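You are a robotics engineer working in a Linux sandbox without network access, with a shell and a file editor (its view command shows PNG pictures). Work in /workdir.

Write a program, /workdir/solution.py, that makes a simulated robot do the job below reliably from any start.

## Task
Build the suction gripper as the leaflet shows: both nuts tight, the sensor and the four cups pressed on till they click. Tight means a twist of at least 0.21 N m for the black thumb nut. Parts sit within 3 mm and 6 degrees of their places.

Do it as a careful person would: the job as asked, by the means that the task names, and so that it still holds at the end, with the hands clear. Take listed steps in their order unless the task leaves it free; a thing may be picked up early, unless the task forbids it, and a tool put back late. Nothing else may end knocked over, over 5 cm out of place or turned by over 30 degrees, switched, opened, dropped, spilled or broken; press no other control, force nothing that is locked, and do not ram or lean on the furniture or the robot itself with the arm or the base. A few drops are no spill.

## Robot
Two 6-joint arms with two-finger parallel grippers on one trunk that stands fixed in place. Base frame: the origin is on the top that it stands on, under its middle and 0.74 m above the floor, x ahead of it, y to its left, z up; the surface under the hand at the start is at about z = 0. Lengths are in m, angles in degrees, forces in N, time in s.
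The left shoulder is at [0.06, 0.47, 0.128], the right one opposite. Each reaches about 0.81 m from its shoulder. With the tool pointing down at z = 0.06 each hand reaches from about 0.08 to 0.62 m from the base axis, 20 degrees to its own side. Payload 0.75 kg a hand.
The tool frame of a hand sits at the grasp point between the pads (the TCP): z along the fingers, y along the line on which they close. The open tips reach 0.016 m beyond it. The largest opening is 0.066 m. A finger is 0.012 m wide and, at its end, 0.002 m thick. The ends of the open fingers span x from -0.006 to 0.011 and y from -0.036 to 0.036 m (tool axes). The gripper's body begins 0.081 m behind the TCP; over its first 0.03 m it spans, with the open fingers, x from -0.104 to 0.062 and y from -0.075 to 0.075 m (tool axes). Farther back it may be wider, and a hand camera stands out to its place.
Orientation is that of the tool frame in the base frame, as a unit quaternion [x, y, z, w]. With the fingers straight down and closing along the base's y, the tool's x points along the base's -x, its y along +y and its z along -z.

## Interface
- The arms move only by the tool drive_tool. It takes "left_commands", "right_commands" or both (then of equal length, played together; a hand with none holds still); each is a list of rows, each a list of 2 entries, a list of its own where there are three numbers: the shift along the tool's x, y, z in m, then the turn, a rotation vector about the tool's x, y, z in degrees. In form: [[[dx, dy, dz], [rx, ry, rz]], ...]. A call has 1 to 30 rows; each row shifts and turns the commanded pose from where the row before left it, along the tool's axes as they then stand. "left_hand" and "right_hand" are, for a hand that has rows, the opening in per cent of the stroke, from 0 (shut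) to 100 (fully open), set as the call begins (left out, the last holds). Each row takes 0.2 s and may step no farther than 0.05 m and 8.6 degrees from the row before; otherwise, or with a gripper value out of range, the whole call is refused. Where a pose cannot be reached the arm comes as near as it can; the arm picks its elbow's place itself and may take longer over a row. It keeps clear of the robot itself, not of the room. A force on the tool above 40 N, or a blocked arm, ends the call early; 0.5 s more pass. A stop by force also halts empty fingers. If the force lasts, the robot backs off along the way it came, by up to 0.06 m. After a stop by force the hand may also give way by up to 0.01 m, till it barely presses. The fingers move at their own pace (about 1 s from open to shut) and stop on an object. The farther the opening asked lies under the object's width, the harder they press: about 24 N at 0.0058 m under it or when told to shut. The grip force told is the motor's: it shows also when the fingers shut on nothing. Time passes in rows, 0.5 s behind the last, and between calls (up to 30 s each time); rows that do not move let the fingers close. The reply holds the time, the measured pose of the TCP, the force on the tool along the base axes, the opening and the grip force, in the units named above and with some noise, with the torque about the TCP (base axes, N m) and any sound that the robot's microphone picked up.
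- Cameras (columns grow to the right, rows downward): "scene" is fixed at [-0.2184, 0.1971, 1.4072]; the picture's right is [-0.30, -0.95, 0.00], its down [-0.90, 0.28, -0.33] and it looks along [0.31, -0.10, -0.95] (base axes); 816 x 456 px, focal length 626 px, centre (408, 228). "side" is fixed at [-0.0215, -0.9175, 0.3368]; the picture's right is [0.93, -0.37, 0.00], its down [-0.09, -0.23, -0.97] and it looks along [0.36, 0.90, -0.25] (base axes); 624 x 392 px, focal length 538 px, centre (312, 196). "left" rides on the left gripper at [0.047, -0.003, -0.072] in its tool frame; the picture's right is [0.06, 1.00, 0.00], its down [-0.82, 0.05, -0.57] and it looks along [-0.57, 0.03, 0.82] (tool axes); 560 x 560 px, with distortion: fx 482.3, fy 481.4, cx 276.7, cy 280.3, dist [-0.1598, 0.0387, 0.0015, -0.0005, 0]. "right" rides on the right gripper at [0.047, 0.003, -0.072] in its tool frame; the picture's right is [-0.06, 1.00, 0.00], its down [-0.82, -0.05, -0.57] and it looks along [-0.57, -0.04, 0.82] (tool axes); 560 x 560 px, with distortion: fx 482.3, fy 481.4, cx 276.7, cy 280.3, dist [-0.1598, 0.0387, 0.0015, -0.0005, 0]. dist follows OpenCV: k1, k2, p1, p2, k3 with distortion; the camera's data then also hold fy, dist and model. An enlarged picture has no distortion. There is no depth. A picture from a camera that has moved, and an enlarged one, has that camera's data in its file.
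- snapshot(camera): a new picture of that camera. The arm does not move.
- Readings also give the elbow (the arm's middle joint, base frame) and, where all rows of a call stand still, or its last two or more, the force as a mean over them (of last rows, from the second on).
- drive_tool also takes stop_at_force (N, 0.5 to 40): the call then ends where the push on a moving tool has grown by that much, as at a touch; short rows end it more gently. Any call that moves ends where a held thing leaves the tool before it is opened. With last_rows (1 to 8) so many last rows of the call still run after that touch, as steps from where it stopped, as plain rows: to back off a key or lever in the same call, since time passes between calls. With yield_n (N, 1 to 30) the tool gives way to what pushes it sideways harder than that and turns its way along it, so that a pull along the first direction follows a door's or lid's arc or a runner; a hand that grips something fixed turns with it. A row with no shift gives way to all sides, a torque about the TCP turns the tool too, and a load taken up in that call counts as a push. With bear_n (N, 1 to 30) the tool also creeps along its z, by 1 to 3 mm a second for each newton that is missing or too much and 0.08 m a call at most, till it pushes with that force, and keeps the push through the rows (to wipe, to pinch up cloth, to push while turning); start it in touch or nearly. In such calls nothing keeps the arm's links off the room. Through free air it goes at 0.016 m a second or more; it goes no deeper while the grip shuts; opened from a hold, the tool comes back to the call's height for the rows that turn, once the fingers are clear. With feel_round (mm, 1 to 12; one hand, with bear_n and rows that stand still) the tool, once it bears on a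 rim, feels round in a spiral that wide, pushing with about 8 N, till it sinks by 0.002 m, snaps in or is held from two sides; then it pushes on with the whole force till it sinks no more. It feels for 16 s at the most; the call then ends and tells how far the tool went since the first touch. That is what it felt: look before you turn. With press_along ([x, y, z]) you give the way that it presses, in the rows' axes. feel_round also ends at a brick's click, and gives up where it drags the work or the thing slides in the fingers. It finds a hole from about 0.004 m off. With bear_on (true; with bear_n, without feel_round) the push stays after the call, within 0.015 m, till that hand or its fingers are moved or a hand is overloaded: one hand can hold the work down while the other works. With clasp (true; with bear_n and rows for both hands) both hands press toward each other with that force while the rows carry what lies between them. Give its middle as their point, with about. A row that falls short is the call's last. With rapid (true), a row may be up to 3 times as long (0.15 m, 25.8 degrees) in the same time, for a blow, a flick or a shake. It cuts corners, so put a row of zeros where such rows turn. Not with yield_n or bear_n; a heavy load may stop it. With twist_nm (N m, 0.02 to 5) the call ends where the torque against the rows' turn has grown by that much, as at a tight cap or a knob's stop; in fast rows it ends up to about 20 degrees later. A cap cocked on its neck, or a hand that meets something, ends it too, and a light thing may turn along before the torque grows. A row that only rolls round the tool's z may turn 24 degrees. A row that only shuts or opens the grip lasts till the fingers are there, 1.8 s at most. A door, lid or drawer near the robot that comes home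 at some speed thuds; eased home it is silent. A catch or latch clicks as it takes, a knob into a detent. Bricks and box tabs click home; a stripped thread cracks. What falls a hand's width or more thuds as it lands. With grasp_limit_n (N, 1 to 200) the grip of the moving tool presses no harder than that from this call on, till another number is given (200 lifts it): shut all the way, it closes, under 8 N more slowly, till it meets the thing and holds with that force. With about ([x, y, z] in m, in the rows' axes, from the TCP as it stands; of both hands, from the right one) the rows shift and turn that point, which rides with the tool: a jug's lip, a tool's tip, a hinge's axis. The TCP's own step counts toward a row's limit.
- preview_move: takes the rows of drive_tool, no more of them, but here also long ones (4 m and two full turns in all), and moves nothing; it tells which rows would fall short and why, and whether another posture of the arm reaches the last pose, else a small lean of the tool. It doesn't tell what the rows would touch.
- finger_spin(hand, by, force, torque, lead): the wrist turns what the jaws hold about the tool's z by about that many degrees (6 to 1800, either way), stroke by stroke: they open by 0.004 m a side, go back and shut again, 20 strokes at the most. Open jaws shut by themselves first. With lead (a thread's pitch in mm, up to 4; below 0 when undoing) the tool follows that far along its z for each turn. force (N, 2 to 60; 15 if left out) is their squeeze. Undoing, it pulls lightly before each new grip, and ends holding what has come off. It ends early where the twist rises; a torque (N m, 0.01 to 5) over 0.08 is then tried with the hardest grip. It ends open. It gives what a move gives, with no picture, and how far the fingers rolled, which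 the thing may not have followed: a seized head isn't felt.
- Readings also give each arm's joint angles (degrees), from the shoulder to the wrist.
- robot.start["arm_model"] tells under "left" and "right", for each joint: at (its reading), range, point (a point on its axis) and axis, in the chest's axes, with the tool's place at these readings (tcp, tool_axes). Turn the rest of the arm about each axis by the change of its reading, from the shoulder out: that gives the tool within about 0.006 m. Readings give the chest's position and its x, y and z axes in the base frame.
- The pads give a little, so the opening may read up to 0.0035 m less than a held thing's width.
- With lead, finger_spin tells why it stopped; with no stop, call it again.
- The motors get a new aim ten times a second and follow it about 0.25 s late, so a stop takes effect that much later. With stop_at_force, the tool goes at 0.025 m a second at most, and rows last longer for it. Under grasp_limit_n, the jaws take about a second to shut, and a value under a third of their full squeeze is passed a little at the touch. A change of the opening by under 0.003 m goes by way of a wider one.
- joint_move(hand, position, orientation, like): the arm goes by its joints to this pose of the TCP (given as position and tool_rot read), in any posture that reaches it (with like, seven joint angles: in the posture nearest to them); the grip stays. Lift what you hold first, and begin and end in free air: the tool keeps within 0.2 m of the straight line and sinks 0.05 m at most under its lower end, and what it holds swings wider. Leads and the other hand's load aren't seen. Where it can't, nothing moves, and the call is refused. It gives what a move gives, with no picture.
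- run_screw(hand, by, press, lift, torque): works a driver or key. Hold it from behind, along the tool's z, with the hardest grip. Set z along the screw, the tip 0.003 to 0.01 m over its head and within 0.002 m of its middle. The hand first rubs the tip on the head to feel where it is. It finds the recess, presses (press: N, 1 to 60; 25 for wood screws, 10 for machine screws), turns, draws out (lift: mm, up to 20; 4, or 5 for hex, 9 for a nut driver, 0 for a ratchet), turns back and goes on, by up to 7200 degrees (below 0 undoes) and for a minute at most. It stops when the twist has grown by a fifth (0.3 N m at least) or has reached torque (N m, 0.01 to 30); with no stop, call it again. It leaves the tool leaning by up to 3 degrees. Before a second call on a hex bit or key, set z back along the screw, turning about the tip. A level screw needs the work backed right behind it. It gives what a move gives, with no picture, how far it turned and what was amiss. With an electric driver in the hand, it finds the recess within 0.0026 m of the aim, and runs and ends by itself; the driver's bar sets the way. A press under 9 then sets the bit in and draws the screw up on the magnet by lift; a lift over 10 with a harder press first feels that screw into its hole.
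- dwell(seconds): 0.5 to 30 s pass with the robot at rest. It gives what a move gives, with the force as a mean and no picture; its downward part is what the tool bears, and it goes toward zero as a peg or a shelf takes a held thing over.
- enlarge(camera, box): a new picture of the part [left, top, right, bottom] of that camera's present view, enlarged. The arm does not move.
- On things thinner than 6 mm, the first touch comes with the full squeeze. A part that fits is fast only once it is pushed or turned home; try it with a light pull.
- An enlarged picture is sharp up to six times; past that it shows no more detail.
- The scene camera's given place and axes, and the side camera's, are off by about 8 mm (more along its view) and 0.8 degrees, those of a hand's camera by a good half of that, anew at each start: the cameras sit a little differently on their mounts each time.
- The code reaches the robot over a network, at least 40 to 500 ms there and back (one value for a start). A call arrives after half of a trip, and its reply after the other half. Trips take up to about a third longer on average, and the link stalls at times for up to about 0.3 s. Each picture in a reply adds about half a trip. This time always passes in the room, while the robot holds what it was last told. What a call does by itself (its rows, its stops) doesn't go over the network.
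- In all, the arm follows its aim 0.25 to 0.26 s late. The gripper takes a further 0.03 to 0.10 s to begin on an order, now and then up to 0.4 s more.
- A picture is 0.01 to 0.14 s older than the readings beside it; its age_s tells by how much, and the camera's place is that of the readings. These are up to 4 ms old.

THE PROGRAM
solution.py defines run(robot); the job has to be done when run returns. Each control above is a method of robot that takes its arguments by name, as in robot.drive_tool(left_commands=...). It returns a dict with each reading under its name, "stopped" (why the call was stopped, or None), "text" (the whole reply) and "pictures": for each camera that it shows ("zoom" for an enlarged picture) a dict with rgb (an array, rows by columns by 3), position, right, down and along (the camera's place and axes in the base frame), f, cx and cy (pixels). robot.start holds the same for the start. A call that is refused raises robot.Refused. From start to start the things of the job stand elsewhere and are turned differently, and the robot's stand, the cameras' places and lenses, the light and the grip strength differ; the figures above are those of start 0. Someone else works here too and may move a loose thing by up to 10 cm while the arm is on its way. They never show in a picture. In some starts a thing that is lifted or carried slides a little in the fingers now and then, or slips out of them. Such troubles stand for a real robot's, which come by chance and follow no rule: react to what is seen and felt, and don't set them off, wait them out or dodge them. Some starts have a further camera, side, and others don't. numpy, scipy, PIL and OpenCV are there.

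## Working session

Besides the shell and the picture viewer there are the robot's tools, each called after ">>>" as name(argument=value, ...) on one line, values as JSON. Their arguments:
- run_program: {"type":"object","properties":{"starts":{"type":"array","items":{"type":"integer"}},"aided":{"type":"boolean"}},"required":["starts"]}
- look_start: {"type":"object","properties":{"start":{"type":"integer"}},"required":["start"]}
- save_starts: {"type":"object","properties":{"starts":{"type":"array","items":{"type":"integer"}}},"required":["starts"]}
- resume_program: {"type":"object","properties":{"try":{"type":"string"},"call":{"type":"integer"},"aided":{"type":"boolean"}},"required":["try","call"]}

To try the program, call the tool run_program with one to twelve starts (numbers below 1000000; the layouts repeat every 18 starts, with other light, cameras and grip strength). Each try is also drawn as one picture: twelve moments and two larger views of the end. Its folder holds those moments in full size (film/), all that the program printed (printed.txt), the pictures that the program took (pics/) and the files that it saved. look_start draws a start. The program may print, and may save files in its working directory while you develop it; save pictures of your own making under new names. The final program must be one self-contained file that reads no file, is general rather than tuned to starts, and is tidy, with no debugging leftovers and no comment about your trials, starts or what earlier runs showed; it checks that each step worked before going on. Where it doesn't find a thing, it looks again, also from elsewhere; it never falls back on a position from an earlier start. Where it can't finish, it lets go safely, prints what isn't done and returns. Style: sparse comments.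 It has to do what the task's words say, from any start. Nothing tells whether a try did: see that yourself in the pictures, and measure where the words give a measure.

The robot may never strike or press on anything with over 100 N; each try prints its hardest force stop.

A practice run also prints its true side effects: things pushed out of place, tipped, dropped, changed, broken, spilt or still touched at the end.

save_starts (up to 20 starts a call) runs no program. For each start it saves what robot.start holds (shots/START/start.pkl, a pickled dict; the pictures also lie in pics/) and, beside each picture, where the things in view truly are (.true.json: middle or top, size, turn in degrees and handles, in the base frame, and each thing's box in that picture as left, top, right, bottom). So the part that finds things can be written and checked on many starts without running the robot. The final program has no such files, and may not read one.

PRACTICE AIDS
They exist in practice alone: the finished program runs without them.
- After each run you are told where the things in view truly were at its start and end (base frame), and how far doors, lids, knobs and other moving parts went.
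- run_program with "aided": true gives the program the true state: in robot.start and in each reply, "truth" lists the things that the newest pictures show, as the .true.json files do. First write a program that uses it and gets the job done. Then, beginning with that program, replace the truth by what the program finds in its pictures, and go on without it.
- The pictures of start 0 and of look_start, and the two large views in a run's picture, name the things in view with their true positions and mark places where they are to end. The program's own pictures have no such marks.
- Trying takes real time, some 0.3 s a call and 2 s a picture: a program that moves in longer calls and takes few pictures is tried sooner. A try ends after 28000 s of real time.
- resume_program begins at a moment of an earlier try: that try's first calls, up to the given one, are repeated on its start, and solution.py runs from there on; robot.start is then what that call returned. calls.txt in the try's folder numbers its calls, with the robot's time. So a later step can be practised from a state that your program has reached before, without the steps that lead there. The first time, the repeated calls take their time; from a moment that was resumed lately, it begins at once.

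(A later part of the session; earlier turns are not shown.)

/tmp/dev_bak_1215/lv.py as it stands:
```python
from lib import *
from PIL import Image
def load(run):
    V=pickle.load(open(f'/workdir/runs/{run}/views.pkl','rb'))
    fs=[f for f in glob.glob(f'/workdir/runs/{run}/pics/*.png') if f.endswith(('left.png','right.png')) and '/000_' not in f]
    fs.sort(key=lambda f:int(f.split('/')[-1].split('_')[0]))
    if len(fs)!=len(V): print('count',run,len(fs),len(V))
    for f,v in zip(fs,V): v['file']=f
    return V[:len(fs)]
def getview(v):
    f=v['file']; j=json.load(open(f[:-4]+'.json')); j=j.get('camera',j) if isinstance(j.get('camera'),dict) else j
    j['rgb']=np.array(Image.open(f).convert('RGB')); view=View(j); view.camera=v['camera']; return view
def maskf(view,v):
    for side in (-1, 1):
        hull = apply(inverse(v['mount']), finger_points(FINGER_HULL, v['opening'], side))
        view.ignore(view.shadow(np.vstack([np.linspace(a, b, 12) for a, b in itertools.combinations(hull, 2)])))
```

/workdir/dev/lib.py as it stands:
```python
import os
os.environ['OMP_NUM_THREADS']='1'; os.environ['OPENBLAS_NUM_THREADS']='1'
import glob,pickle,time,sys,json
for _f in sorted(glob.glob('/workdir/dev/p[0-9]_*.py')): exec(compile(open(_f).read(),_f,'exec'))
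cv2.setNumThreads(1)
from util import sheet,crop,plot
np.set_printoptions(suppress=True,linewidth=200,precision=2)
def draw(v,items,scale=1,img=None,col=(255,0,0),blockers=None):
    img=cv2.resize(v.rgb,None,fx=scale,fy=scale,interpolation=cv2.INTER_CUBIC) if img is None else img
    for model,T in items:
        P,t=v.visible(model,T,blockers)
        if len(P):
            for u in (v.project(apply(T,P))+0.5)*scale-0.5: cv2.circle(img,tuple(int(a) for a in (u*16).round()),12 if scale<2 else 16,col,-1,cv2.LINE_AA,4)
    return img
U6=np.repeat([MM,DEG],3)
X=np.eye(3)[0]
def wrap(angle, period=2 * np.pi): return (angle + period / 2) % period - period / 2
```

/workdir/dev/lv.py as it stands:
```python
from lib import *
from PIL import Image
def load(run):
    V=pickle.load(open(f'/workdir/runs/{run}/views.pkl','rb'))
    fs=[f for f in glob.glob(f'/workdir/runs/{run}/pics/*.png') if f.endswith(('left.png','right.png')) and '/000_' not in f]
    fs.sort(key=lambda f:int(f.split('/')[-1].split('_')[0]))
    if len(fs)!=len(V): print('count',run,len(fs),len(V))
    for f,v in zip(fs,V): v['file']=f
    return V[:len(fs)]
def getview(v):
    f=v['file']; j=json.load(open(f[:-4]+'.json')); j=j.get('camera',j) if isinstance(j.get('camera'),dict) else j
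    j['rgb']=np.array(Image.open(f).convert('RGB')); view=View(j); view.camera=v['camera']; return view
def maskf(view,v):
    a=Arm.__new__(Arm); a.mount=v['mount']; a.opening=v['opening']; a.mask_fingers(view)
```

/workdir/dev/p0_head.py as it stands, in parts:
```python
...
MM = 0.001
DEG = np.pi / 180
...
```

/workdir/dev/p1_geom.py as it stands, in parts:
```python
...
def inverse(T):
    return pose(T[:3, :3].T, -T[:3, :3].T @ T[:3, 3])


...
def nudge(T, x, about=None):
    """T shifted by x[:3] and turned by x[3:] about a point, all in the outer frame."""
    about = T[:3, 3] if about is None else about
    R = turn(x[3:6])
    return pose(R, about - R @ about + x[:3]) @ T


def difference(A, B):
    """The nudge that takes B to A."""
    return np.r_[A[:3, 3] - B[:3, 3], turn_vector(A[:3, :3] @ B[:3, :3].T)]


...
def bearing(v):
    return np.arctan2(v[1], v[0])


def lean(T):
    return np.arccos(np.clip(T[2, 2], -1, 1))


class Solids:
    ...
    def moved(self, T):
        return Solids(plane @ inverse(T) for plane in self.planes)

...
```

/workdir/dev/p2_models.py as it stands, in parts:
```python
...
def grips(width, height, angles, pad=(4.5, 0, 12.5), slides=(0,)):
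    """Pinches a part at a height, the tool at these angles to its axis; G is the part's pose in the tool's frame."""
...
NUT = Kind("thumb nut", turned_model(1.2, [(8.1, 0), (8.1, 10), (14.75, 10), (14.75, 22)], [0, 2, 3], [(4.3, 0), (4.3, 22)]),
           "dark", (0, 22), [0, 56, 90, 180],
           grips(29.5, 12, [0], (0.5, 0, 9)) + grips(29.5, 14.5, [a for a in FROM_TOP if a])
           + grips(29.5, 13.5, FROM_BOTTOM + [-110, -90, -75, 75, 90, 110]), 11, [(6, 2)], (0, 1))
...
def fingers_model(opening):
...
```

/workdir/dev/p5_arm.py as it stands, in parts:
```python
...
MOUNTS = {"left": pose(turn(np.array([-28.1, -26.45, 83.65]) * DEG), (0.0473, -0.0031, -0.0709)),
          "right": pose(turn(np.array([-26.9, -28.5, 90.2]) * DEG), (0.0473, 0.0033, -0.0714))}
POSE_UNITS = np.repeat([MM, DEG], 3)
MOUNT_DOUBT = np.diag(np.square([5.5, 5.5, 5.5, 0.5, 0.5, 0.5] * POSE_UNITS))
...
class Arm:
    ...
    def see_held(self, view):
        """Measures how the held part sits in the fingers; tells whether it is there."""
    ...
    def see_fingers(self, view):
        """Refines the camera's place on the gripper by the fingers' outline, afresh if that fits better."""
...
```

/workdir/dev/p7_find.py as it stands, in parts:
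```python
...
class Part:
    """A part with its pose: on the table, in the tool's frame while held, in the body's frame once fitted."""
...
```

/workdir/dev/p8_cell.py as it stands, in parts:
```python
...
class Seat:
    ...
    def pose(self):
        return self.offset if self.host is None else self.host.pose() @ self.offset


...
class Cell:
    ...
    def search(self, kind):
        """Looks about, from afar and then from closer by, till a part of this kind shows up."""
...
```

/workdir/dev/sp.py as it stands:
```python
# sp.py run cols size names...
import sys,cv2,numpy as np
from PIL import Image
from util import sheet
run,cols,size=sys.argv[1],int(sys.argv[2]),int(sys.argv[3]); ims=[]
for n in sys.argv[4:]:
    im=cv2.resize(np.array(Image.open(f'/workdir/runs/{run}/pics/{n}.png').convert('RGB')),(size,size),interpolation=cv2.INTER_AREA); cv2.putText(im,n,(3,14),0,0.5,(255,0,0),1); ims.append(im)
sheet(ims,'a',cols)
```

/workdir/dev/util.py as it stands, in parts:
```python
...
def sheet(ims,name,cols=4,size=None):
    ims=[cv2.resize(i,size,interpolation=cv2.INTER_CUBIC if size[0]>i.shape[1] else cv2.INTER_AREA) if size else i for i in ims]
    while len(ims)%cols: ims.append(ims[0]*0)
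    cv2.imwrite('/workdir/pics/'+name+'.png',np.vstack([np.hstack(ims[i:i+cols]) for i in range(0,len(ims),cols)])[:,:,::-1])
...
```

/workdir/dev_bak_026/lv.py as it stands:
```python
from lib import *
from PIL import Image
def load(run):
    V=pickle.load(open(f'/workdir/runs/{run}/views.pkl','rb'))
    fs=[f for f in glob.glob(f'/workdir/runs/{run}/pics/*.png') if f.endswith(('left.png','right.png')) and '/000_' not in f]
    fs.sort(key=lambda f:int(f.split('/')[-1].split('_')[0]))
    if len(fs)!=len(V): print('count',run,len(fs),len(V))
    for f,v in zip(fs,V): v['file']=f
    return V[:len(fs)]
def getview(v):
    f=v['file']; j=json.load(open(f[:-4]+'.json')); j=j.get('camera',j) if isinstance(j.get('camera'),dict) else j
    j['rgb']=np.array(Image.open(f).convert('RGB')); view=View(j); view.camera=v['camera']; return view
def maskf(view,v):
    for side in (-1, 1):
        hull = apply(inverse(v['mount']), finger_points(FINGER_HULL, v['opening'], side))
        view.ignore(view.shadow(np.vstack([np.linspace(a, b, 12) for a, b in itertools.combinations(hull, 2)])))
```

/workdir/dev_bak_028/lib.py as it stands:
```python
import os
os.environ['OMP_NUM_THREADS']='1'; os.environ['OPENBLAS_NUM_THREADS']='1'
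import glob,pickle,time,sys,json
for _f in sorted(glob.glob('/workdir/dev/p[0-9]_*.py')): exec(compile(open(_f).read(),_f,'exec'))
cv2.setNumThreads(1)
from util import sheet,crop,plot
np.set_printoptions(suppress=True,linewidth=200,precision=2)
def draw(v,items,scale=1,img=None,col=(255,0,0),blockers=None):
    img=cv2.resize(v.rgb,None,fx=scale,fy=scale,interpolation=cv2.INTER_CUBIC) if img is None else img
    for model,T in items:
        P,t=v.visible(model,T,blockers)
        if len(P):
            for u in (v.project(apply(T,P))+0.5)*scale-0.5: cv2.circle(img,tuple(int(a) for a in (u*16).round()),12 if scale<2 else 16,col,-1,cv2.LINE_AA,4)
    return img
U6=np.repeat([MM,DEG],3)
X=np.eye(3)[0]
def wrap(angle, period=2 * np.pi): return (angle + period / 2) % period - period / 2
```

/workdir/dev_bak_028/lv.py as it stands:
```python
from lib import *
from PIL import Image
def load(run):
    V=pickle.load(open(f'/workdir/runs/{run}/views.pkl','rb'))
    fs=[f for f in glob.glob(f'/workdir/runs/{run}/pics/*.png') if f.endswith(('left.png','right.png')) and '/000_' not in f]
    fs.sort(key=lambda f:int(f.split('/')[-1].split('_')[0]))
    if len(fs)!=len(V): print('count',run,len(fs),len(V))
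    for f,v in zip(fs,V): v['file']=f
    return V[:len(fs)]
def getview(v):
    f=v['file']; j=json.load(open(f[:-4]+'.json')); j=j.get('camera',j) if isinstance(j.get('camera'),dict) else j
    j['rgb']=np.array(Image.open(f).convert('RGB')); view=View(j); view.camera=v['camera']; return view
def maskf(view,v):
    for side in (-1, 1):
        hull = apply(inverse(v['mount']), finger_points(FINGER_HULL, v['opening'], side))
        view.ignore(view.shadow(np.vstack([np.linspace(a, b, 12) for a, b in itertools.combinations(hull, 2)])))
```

View /workdir/pics/a.png

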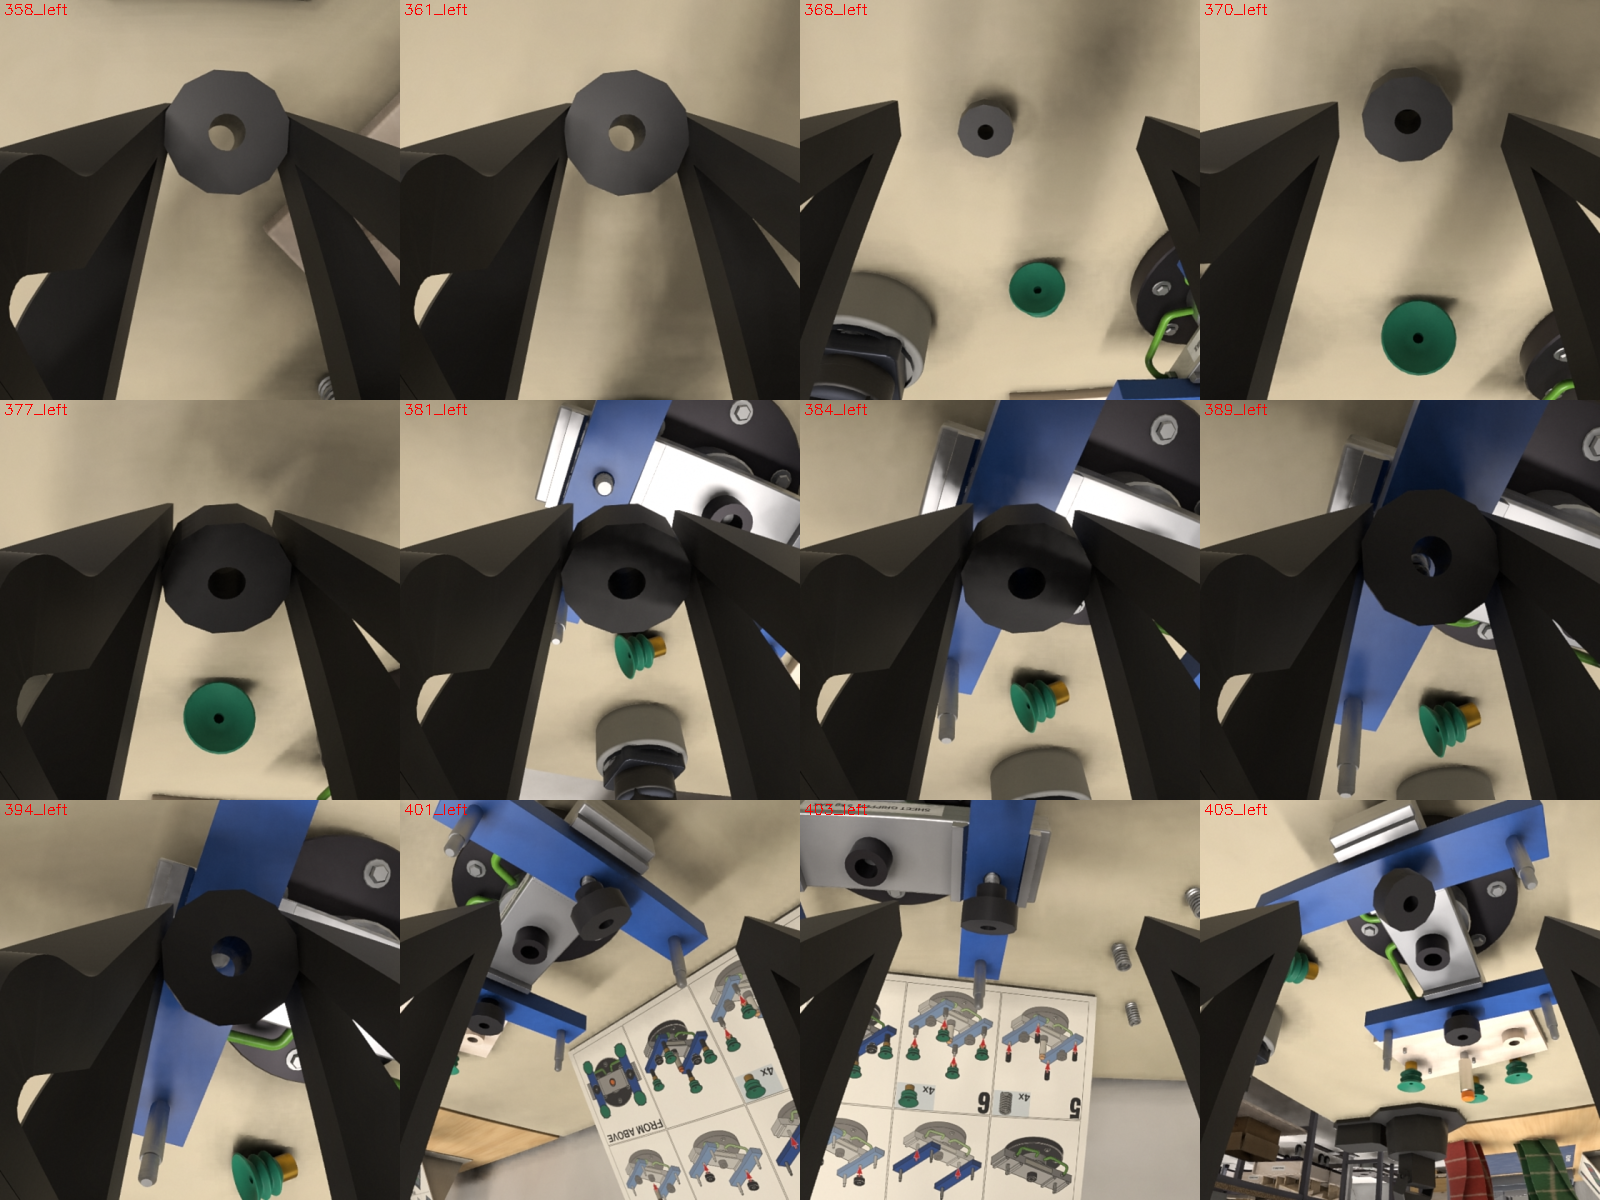

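```bash
cd /workdir/dev; cat > t31.py <<'EOF'
from lv import *
np.set_printoptions(suppress=True,linewidth=200,precision=1)
def V(n): return getview(dict(file=f'/workdir/runs/033_start221/pics/{n}_left.png',camera=np.eye(4)))
a=Arm.__new__(Arm); a.name='left'; a.mount,a.mount_doubt=MOUNTS['left'],MOUNT_DOUBT
for n,o in(('006',.066),('009',.035),('012',.066)): a.opening=o; a.see_fingers(V(n))
print(difference(a.mount,MOUNTS['left'])/POSE_UNITS)
a.opening=0.0295
_l=locate
def locate(*x):
    m=_l(*x); print('     sup %.2f n %d xx %.1f'%(m.support,m.count,m.x@m.x),difference(a.mount@m.T,a.grip.G)/POSE_UNITS); return m
best=[]
for g in NUT.grips[:8]:
    a.grip=g; m=_l(V('377'),NUT.model,inverse(a.mount)@g.G,np.diag([2,2,2,3,3,3]*POSE_UNITS),fingers_model(a.opening).solids.moved(inverse(a.mount))); best.append(m.support); print(round(g.angle/DEG),round(float(m.support),2),end='; ')
a.grip=NUT.grips[int(np.argmax(best))]; a.held=Part(NUT,a.grip.G); ims=[]
for n in('377','384','389','394'):
    print(n); v=V(n); T0=a.held.T; print('  ',a.see_held(v)); ims.append(draw(v,[(NUT.model,inverse(a.mount)@a.held.T)]))
    if n in('389',):
        fingers=fingers_model(a.opening+.6*MM).solids.moved(inverse(a.mount))
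        for ang in(-30,-20,-10,10,20,30):
            T=inverse(a.mount)@nudge(T0,np.r_[0,0,0,0,ang*DEG,0],a.grip.point)
            locate(v,NUT.model,T,np.kron(np.eye(2),inverse(a.mount)[:3,:3])*(2,.7,2,1.5,5,1.5)*POSE_UNITS,fingers)
sheet([cv2.resize(i[60:400,140:480],(400,400)) for i in ims],'a',4)
EOF
python3 t31.py; ls ../runs/033_start217/pics/*.png | sed 's/.*\///;s/.png//;s/_left/l/;s/_right/r/' | sort -n | tr '\n' ' '; awk '$4=="joint_move"{printf "%s:%s ",$1,$2}' ../runs/033_start217/calls.txt
```

```text
[-7.5 -5.9  1.7 -0.1  0.1  0.1]
0 0.43; -60 0.1; -50 0.1; -40 0.1; -30 0.07; -20 0.39; -10 0.41; 10 0.43; 377
   True
384
   True
389
   True
     sup 0.39 n 111 xx 3.9 [ -7.3  -0.1  -7.5   1.  -35.8   0.3]
     sup 0.25 n 138 xx 4.4 [ -1.8  -0.1  -5.1   0.9 -18.6   0. ]
     sup 0.25 n 140 xx 5.0 [ -1.7   0.   -4.8   0.5 -17.5   0.1]
     sup 0.17 n 153 xx 15.3 [ 0.3  0.7 -3.8  0.4 -7.9 -0.5]
     sup 0.10 n 177 xx 1.5 [ 1.6 -0.6 -2.4  0.9 24.2 -0.2]
     sup 0.09 n 184 xx 2.1 [ 1.  -0.7 -2.2  0.2 29.9 -0.1]
394
   True
000_scene 000_side 000l 000r 003_scene 006l 009l 012l 015l 020r 023r 026r 029r 032r 034r 040l 042l 045l 047l 050l 052l 055l 060r 062r 065r 067r 073l 078r 083l 085l 088l 090l 095l 098l 102r 107l 110l 118l 122l 138r 140r 148r 154r 156r 159r 161r 180r 185l 188l 193r 195r 200l 203l 211l 214l 231r 234r 241r 243r 249r 264r 266r 268r 271r 277l 280l 282l 285l 287l 292r 294r 296r 298r 303r 305r 310l 312l 314l 317l 321l 331l 336l 347l 349l 351l 358l 360l 365l 381r 385l 388l 396l 398l 407r 409r 418r 420r 424r 431r 433r 444r 454r 462r 471r 480r 494r 502r 511r 524r 527r 531l 533l 540l 543l 546l 555r 558r 567r 576r 585r 594r 603r 615r 624r 632r 648r 650r 653r 655r 662r 664r 667r 680l 683l 689l 692l 701r 704r 711r 713r 716r 723r 725r 731r 735l 737l 745l 747l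 751l 759l 761l 770r 774l 777l 786l 789l 792l 803l 805l 812r 817l 819l 822l 833l 836l 844l 846l 848l 858l 861l 865l 869l 871l 877l 881r 883r 890r 892r 895r 908r 911r 919r 922r 927r 937r 939r 948r 950r 955r 968r 970r 973r 982r 985r 992r 994r 996r 1003r 1005r 1009r 1:2.2 2:3.8 13:43.7 27:91.1 43:125.1 54:150.2 58:162.3 62:171.0 78:214.7 82:251.0 109:336.8 124:371.0 137:405.7 139:407.9 141:410.1 143:412.2 145:414.4 152:448.2 158:510.6 164:552.6 193:647.5 231:728.9 235:744.4 249:831.0 265:919.2 290:998.7 333:1091.8 337:1117.3 358:1186.1 471:1397.3 478:1416.4 502:1475.7 592:1636.5 624:1730.0 644:1801.5 677:1882.6 711:1952.7 715:1965.9 753:2048.1 757:2068.7 773:2113.4 820:2222.3 957:2577.0 960:2582.1 963:2585.9 
```

View /workdir/pics/a.png

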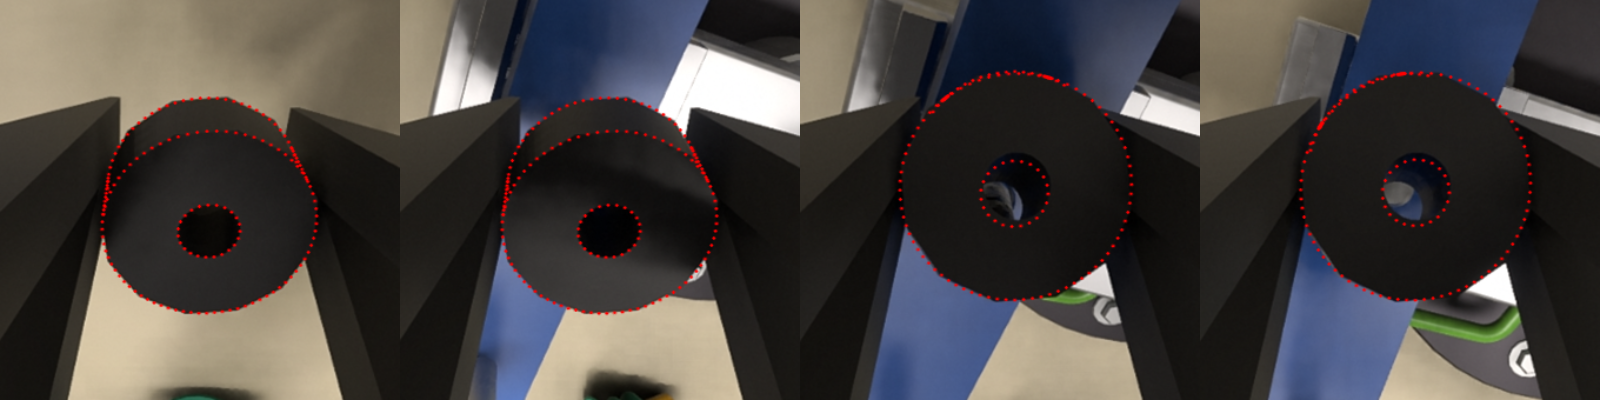

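View /workdir/runs/033_start217/film.png

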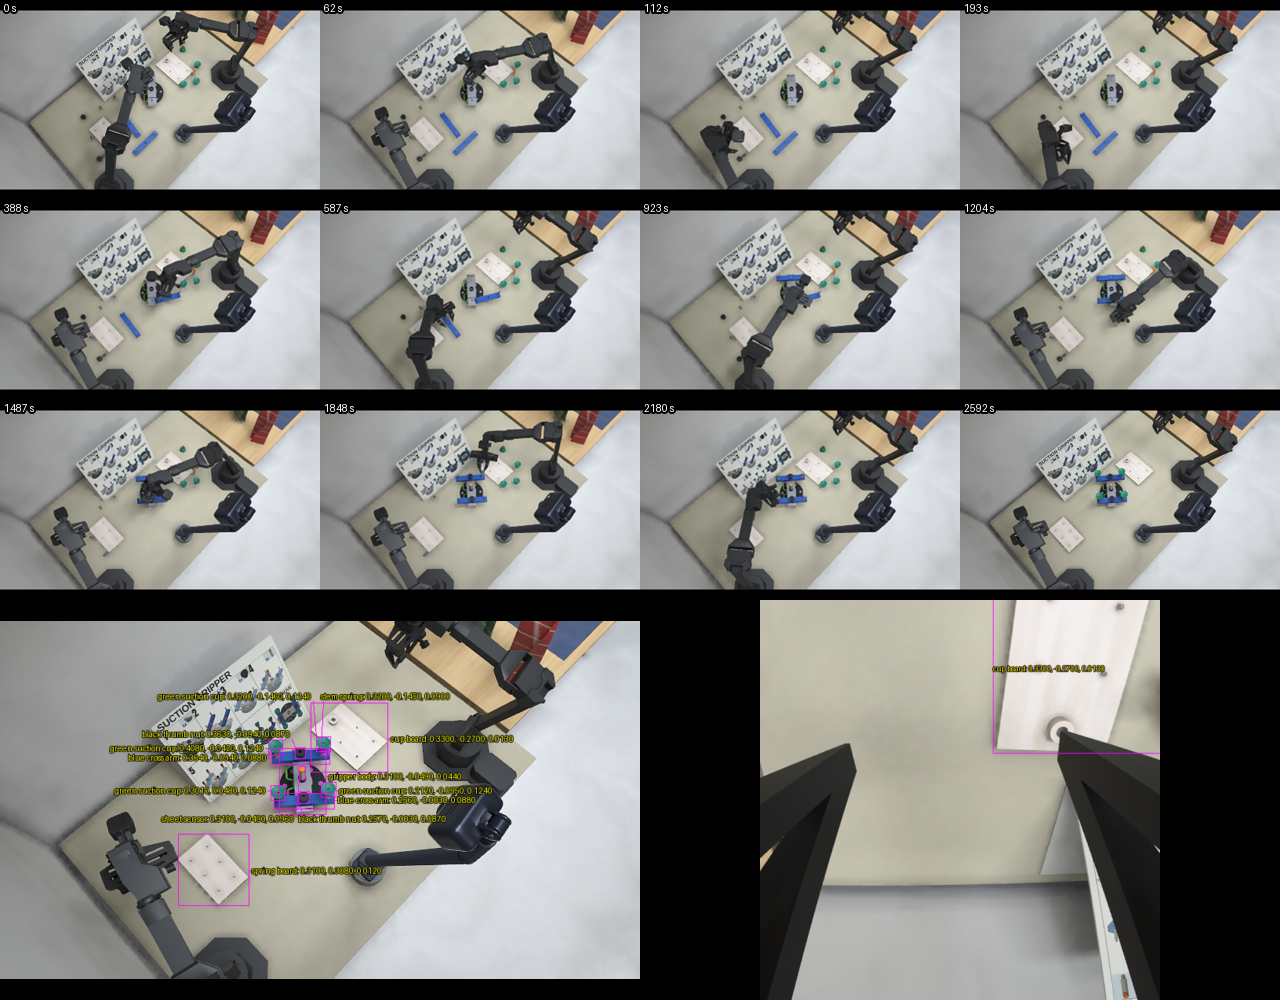

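```bash
cd /workdir/dev; python3 - <<'EOF'
from lv import *
np.set_printoptions(suppress=True,linewidth=200,precision=0)
for run,names in(('033_start221','381_left 384_left 389_left 394_left'),('033_start217','148_right 154_right 156_right 159_right 161_right 180_right 185_left')):
  for n in names.split():
    j=json.load(open(f'/workdir/runs/{run}/pics/{n}.json')); j=j.get('camera',j) if isinstance(j.get('camera'),dict) else j
    C=pose(np.c_[j['right'],j['down'],j['along']],j['position']); T=C@inverse(MOUNTS[n.split('_')[1]])
    print(n,T[:3,3]/MM,'tilt',round(180-lean(T)/DEG),'az',round(bearing(-T[:3,0])/DEG))
EOF
awk '$1>=122 && $1<=168 {printf "%s:%s%s ", $1,$2,substr($4,1,1)}' ../runs/033_start217/calls.txt; echo; grep -h -A1 "feel_round" ../runs/0{28,32}_start*/log.txt | grep "in hand" | python3 -c "
import sys,re
print(sorted(round(float(re.findall(r'-?\d+\.?\d*',l.split('[')[1])[4])) for l in sys.stdin))"; python3 sp.py 033_start217 4 360 148_right 154_right 156_right 159_right 161_right 180_right 185_left 188_left
```

```text
381_left [285. 146. 164.] tilt 1 az -164
384_left [287. 147. 116.] tilt 4 az -163
389_left [289. 149.  95.] tilt 1 az -164
394_left [283. 147. 113.] tilt 17 az -165
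148_right [  79. -147.   60.] tilt 4 az 54
154_right [ 277. -120.  215.] tilt 15 az 67
156_right [ 193. -163.  188.] tilt 9 az 75
159_right [202. -76. 182.] tilt 3 az 34
161_right [221. -74.  64.] tilt 13 az 75
180_right [277. -66. 227.] tilt 5 az 24
185_left [238. 219. 184.] tilt 8 az -49
122:368.7d 123:369.8d 124:371.0j 125:372.8d 126:373.1s 127:375.9d 128:376.2s 129:387.8d 130:388.2s 131:396.9d 132:397.2s 133:399.4d 134:401.3d 135:402.4d 136:404.6d 137:405.7j 138:406.8d 139:407.9j 140:408.9d 141:410.1j 142:411.1d 143:412.2j 144:413.2d 145:414.4j 146:417.4d 147:418.7d 148:419.9d 149:423.6d 150:423.9s 151:447.1d 152:448.2j 153:450.9d 154:451.2s 155:481.6d 156:481.9s 157:509.5d 158:510.6j 159:514.0d 160:514.4s 161:522.0d 162:522.4s 163:551.5d 164:552.6j 165:555.3d 166:555.6s 167:587.4d 168:587.8s 
[-7, -5, -4, -4, -3, -3, -2, -2, -2, -2, -1, -1, -1, -1, -1, -1, -1, 0, 0, 0, 0, 0, 0, 0, 0, 0, 0, 0, 0, 0, 0, 0, 0, 0, 0, 0, 0, 0, 0, 0, 0, 0, 0, 0, 0, 0, 0, 0, 0, 0, 0, 0, 0, 0, 0, 1, 1, 1, 1, 1, 1, 1, 1, 1, 1, 1, 1, 1, 1, 1, 2, 2, 2, 2, 2, 2, 2, 2, 3, 4, 4, 4, 5, 5, 6, 7, 8, 8, 8, 10, 11, 12]
```

View /workdir/pics/a.png

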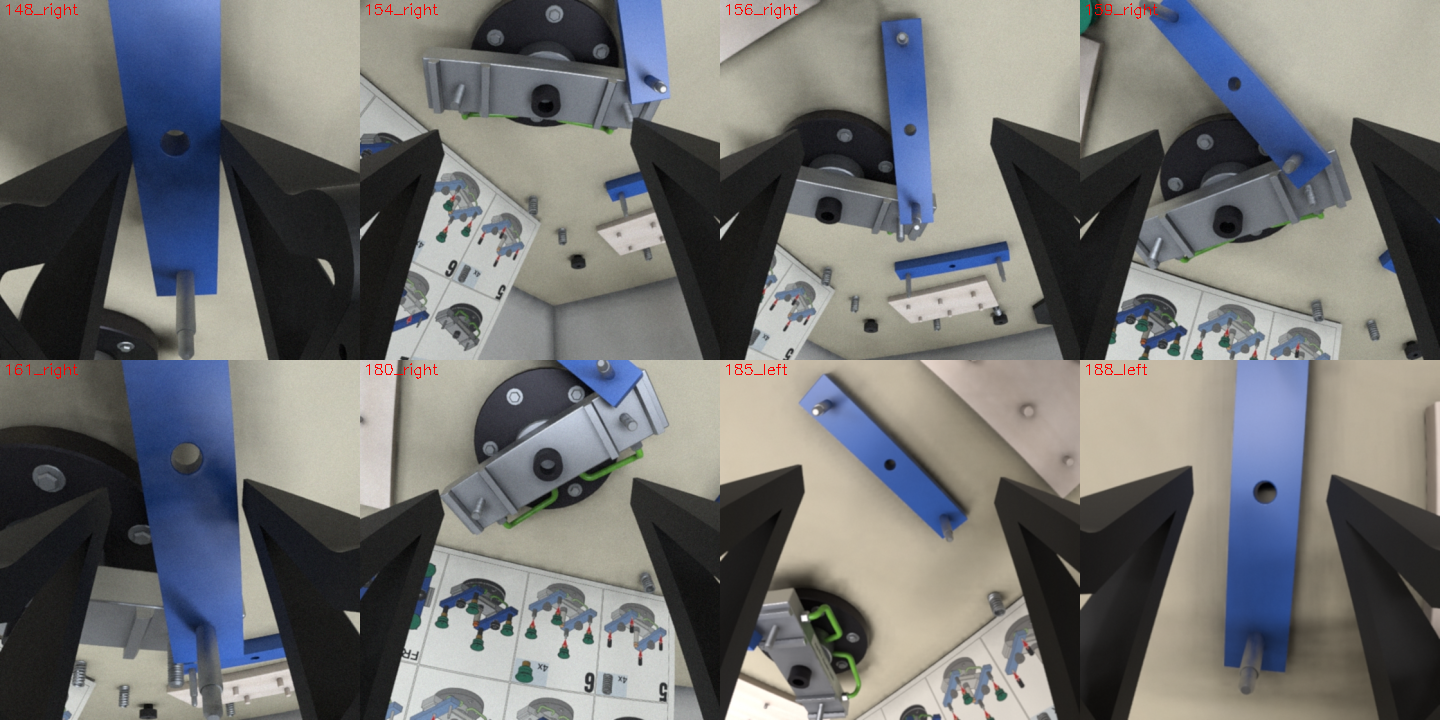

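```bash
cd /workdir/dev; sed -n 96,150p p2_models.py; grep -n "leans\|attitudes" p*.py | cut -c1-150; python3 - <<'EOF'
import glob,re
out=[]
for f in glob.glob('/workdir/runs/0[23][28]_start*/log.txt'):
    kind=None;cum=0
    for l in open(f):
        m=re.search(r' fit \w+ seat:([a-z ]+)',l)
        if m: kind=m.group(1);cum=0;out.append([kind,0])
        elif kind and 'in hand True' in l:
            cum+=float(re.findall(r'-?\d+\.?\d*',l.split('[')[1])[4]); out[-1][1]=max(out[-1][1],abs(cum))
        elif 'fetch' in l or '=====' in l: kind=None
for k in {o[0] for o in out}: print(k,len([o for o in out if o[0]==k]),sorted(round(o[1]) for o in out if o[0]==k)[-8:])
EOF
```

```text
Grip = collections.namedtuple("Grip", "G point width angle cost")


def grips(width, height, angles, pad=(4.5, 0, 12.5), slides=(0,)):
    """Pinches a part at a height, the tool at these angles to its axis; G is the part's pose in the tool's frame."""
    found = []
    for angle, slide in itertools.product(angles, slides):
        R = tool_frame(0, angle * DEG)
        G = inverse(pose(R, (np.array([slide, 0, height]) - R @ pad) * MM))
        cost = 0.3 * (min(abs(angle), 180 - abs(angle)) / 45) ** 2 + abs(slide) / 20
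        found.append(Grip(G, np.array(pad) * MM, width * MM, angle * DEG, cost))
    return found


class Kind:
    """A sort of part: its shape, the heights between which it has its colour, its resting leans and its grips.

    Travel is the way from the first touch to its seat; fitting is the best grip angle for that, and its leeway.
    Each stage of that way is a depth to aim for, and the least depth that shows that the part has gone on.
    """

    def __init__(self, name, model, colour, band, leans, holds, travel, stages, fitting, spins=24, two_ended=False):
        self.name, self.model, self.colour, self.grips = name, model, colour, holds
        offs = np.array([grip.angle / DEG - fitting[0] for grip in holds]) / fitting[1]
        self.fitting_costs = np.where(np.abs(offs) < 1, 1.5 * offs ** 2, np.inf)
        self.leans, self.travel, self.stages = np.array(leans) * DEG, travel * MM, np.array(stages) * MM
        self.spins = [pose(about_z(a)) for a in np.arange(spins) * 2 * np.pi / spins]
        self.height = model.skin[:, 2].max()
        self.middle = self.height / 2 * Z
        self.period = np.pi if two_ended or spins == 2 else 2 * np.pi
        if two_ended:
            self.spins += [pose(about_y(np.pi), 2 * self.middle) @ spin for spin in self.spins]
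        patch = model.skin[np.abs(model.skin[:, 2] / MM - np.mean(band)) < np.ptp(band) / 2 + 0.1]
        self.patch = patch[spatial.ConvexHull(patch).vertices]

    def resting(self, place, slant=0.0, azimuth=0.0):
        """Its pose with the middle over a place and the lowest point level with it."""
        R = about_z(azimuth) @ about_y(slant)
        return pose(R, np.r_[(place - R @ self.middle)[:2], place[2] - (self.model.skin @ R[2]).min()])

    def attitudes(self, turns):
        """The leans and azimuths that it can rest at, with so many azimuths where they matter."""
        return [(slant, a) for slant in self.leans
                for a in np.arange(turns if np.sin(slant) > 0.1 or len(self.spins) == 2 else 1) * self.period / turns]


BOARD = 12 * MM
BODY, KNOB, LEAFLET, STAND = body_model(), knob_model(), leaflet_model(), stand_model()
SPRING_BOARD = board_model(180, 110, [(x, y, 4, 24) for x in (-60, 0, 60) for y in (-30, 30)])
CUP_BOARD = board_model(200, 140, [(x, y, 3, 24) for x in (-70, 0) for y in (-37.5, 37.5)] + [(70, 0, 13, 26)])
HOLDER = np.vstack([15 * circle(12) + (70, 0, z) for z in (12, 26)]) * MM
FROM_TOP, FROM_BOTTOM = range(-60, 61, 10), [side * a for side in (-1, 1) for a in (125, 130, 140, 150, 160, 180)]
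CROSS_ARM = Kind("cross arm", cross_arm_model(), "blue", (0, 16), [0],
                 grips(30, 10.5, (-25, -12, 0, 12), (4.2, 0, 13), (-15, 0, 15)), 27, [(6, 3.5)], (0, 110), spins=2)
NUT = Kind("thumb nut", turned_model(1.2, [(8.1, 0), (8.1, 10), (14.75, 10), (14.75, 22)], [0, 2, 3], [(4.3, 0), (4.3, 22)]),
p2_models.py:111:    """A sort of part: its shape, the heights between which it has its colour, its resting leans and its grips.
p2_models.py:117:    def __init__(self, name, model, colour, band, leans, holds, travel, stages, fitting, spins=24, two_ended=False):
p2_models.py:121:        self.leans, self.travel, self.stages = np.array(leans) * DEG, travel * MM, np.array(stages) * MM
p2_models.py:136:    def attitudes(self, turns):
p2_models.py:137:        """The leans and azimuths that it can rest at, with so many azimuths where they matter."""
p2_models.py:138:        return [(slant, a) for slant in self.leans
p7_find.py:169:        for slant, azimuth in kind.attitudes({SPRING: 12, SENSOR: 48}.get(kind, 20)):
p9_job.py:69:        for slant in kind.leans[kind.leans < 2]:
p9_job.py:72:            for spot, attitude in itertools.product(self.free_spots(part), kind.attitudes(8)):
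p9_job.py:187:        for grip, slant in itertools.product((arm.grip._replace(G=arm.held.T), arm.grip), kind.leans):
p9_job.py:188:            drops = [drop for spot in spots for attitude in kind.attitudes(8) if attitude[0] == slant
sensor 24 [0, 0, 0, 0, 0, 0, 1, 9]
spring 96 [4, 4, 4, 5, 6, 7, 8, 10]
cup 100 [5, 7, 7, 7, 8, 10, 10, 12]
thumb nut 48 [1, 1, 1, 2, 2, 2, 3, 3]
cross arm 51 [0, 0, 0, 0, 0, 1, 11, 13]
```

```bash
cd /workdir; md5sum solution.py keep/*; wc -l solution.py dev/p*.py; ls
```

```text
45285449e95aa52d0a64fbe71d2f7344  solution.py
45285449e95aa52d0a64fbe71d2f7344  keep/solution_tidy_033.py.bak
  2213 solution.py
    17 dev/p0_head.py
   219 dev/p1_geom.py
   189 dev/p2_models.py
   224 dev/p3_vision.py
    47 dev/p4_kin.py
   414 dev/p5_arm.py
   171 dev/p6_plan.py
   203 dev/p7_find.py
   279 dev/p8_cell.py
   450 dev/p9_job.py
  4426 total
dev
dev_bak_026
dev_bak_028
dev_bak_032
keep
pics
runs
shots
show_truth.py
solution.py
solution_028_debug.py.txt
start0
```

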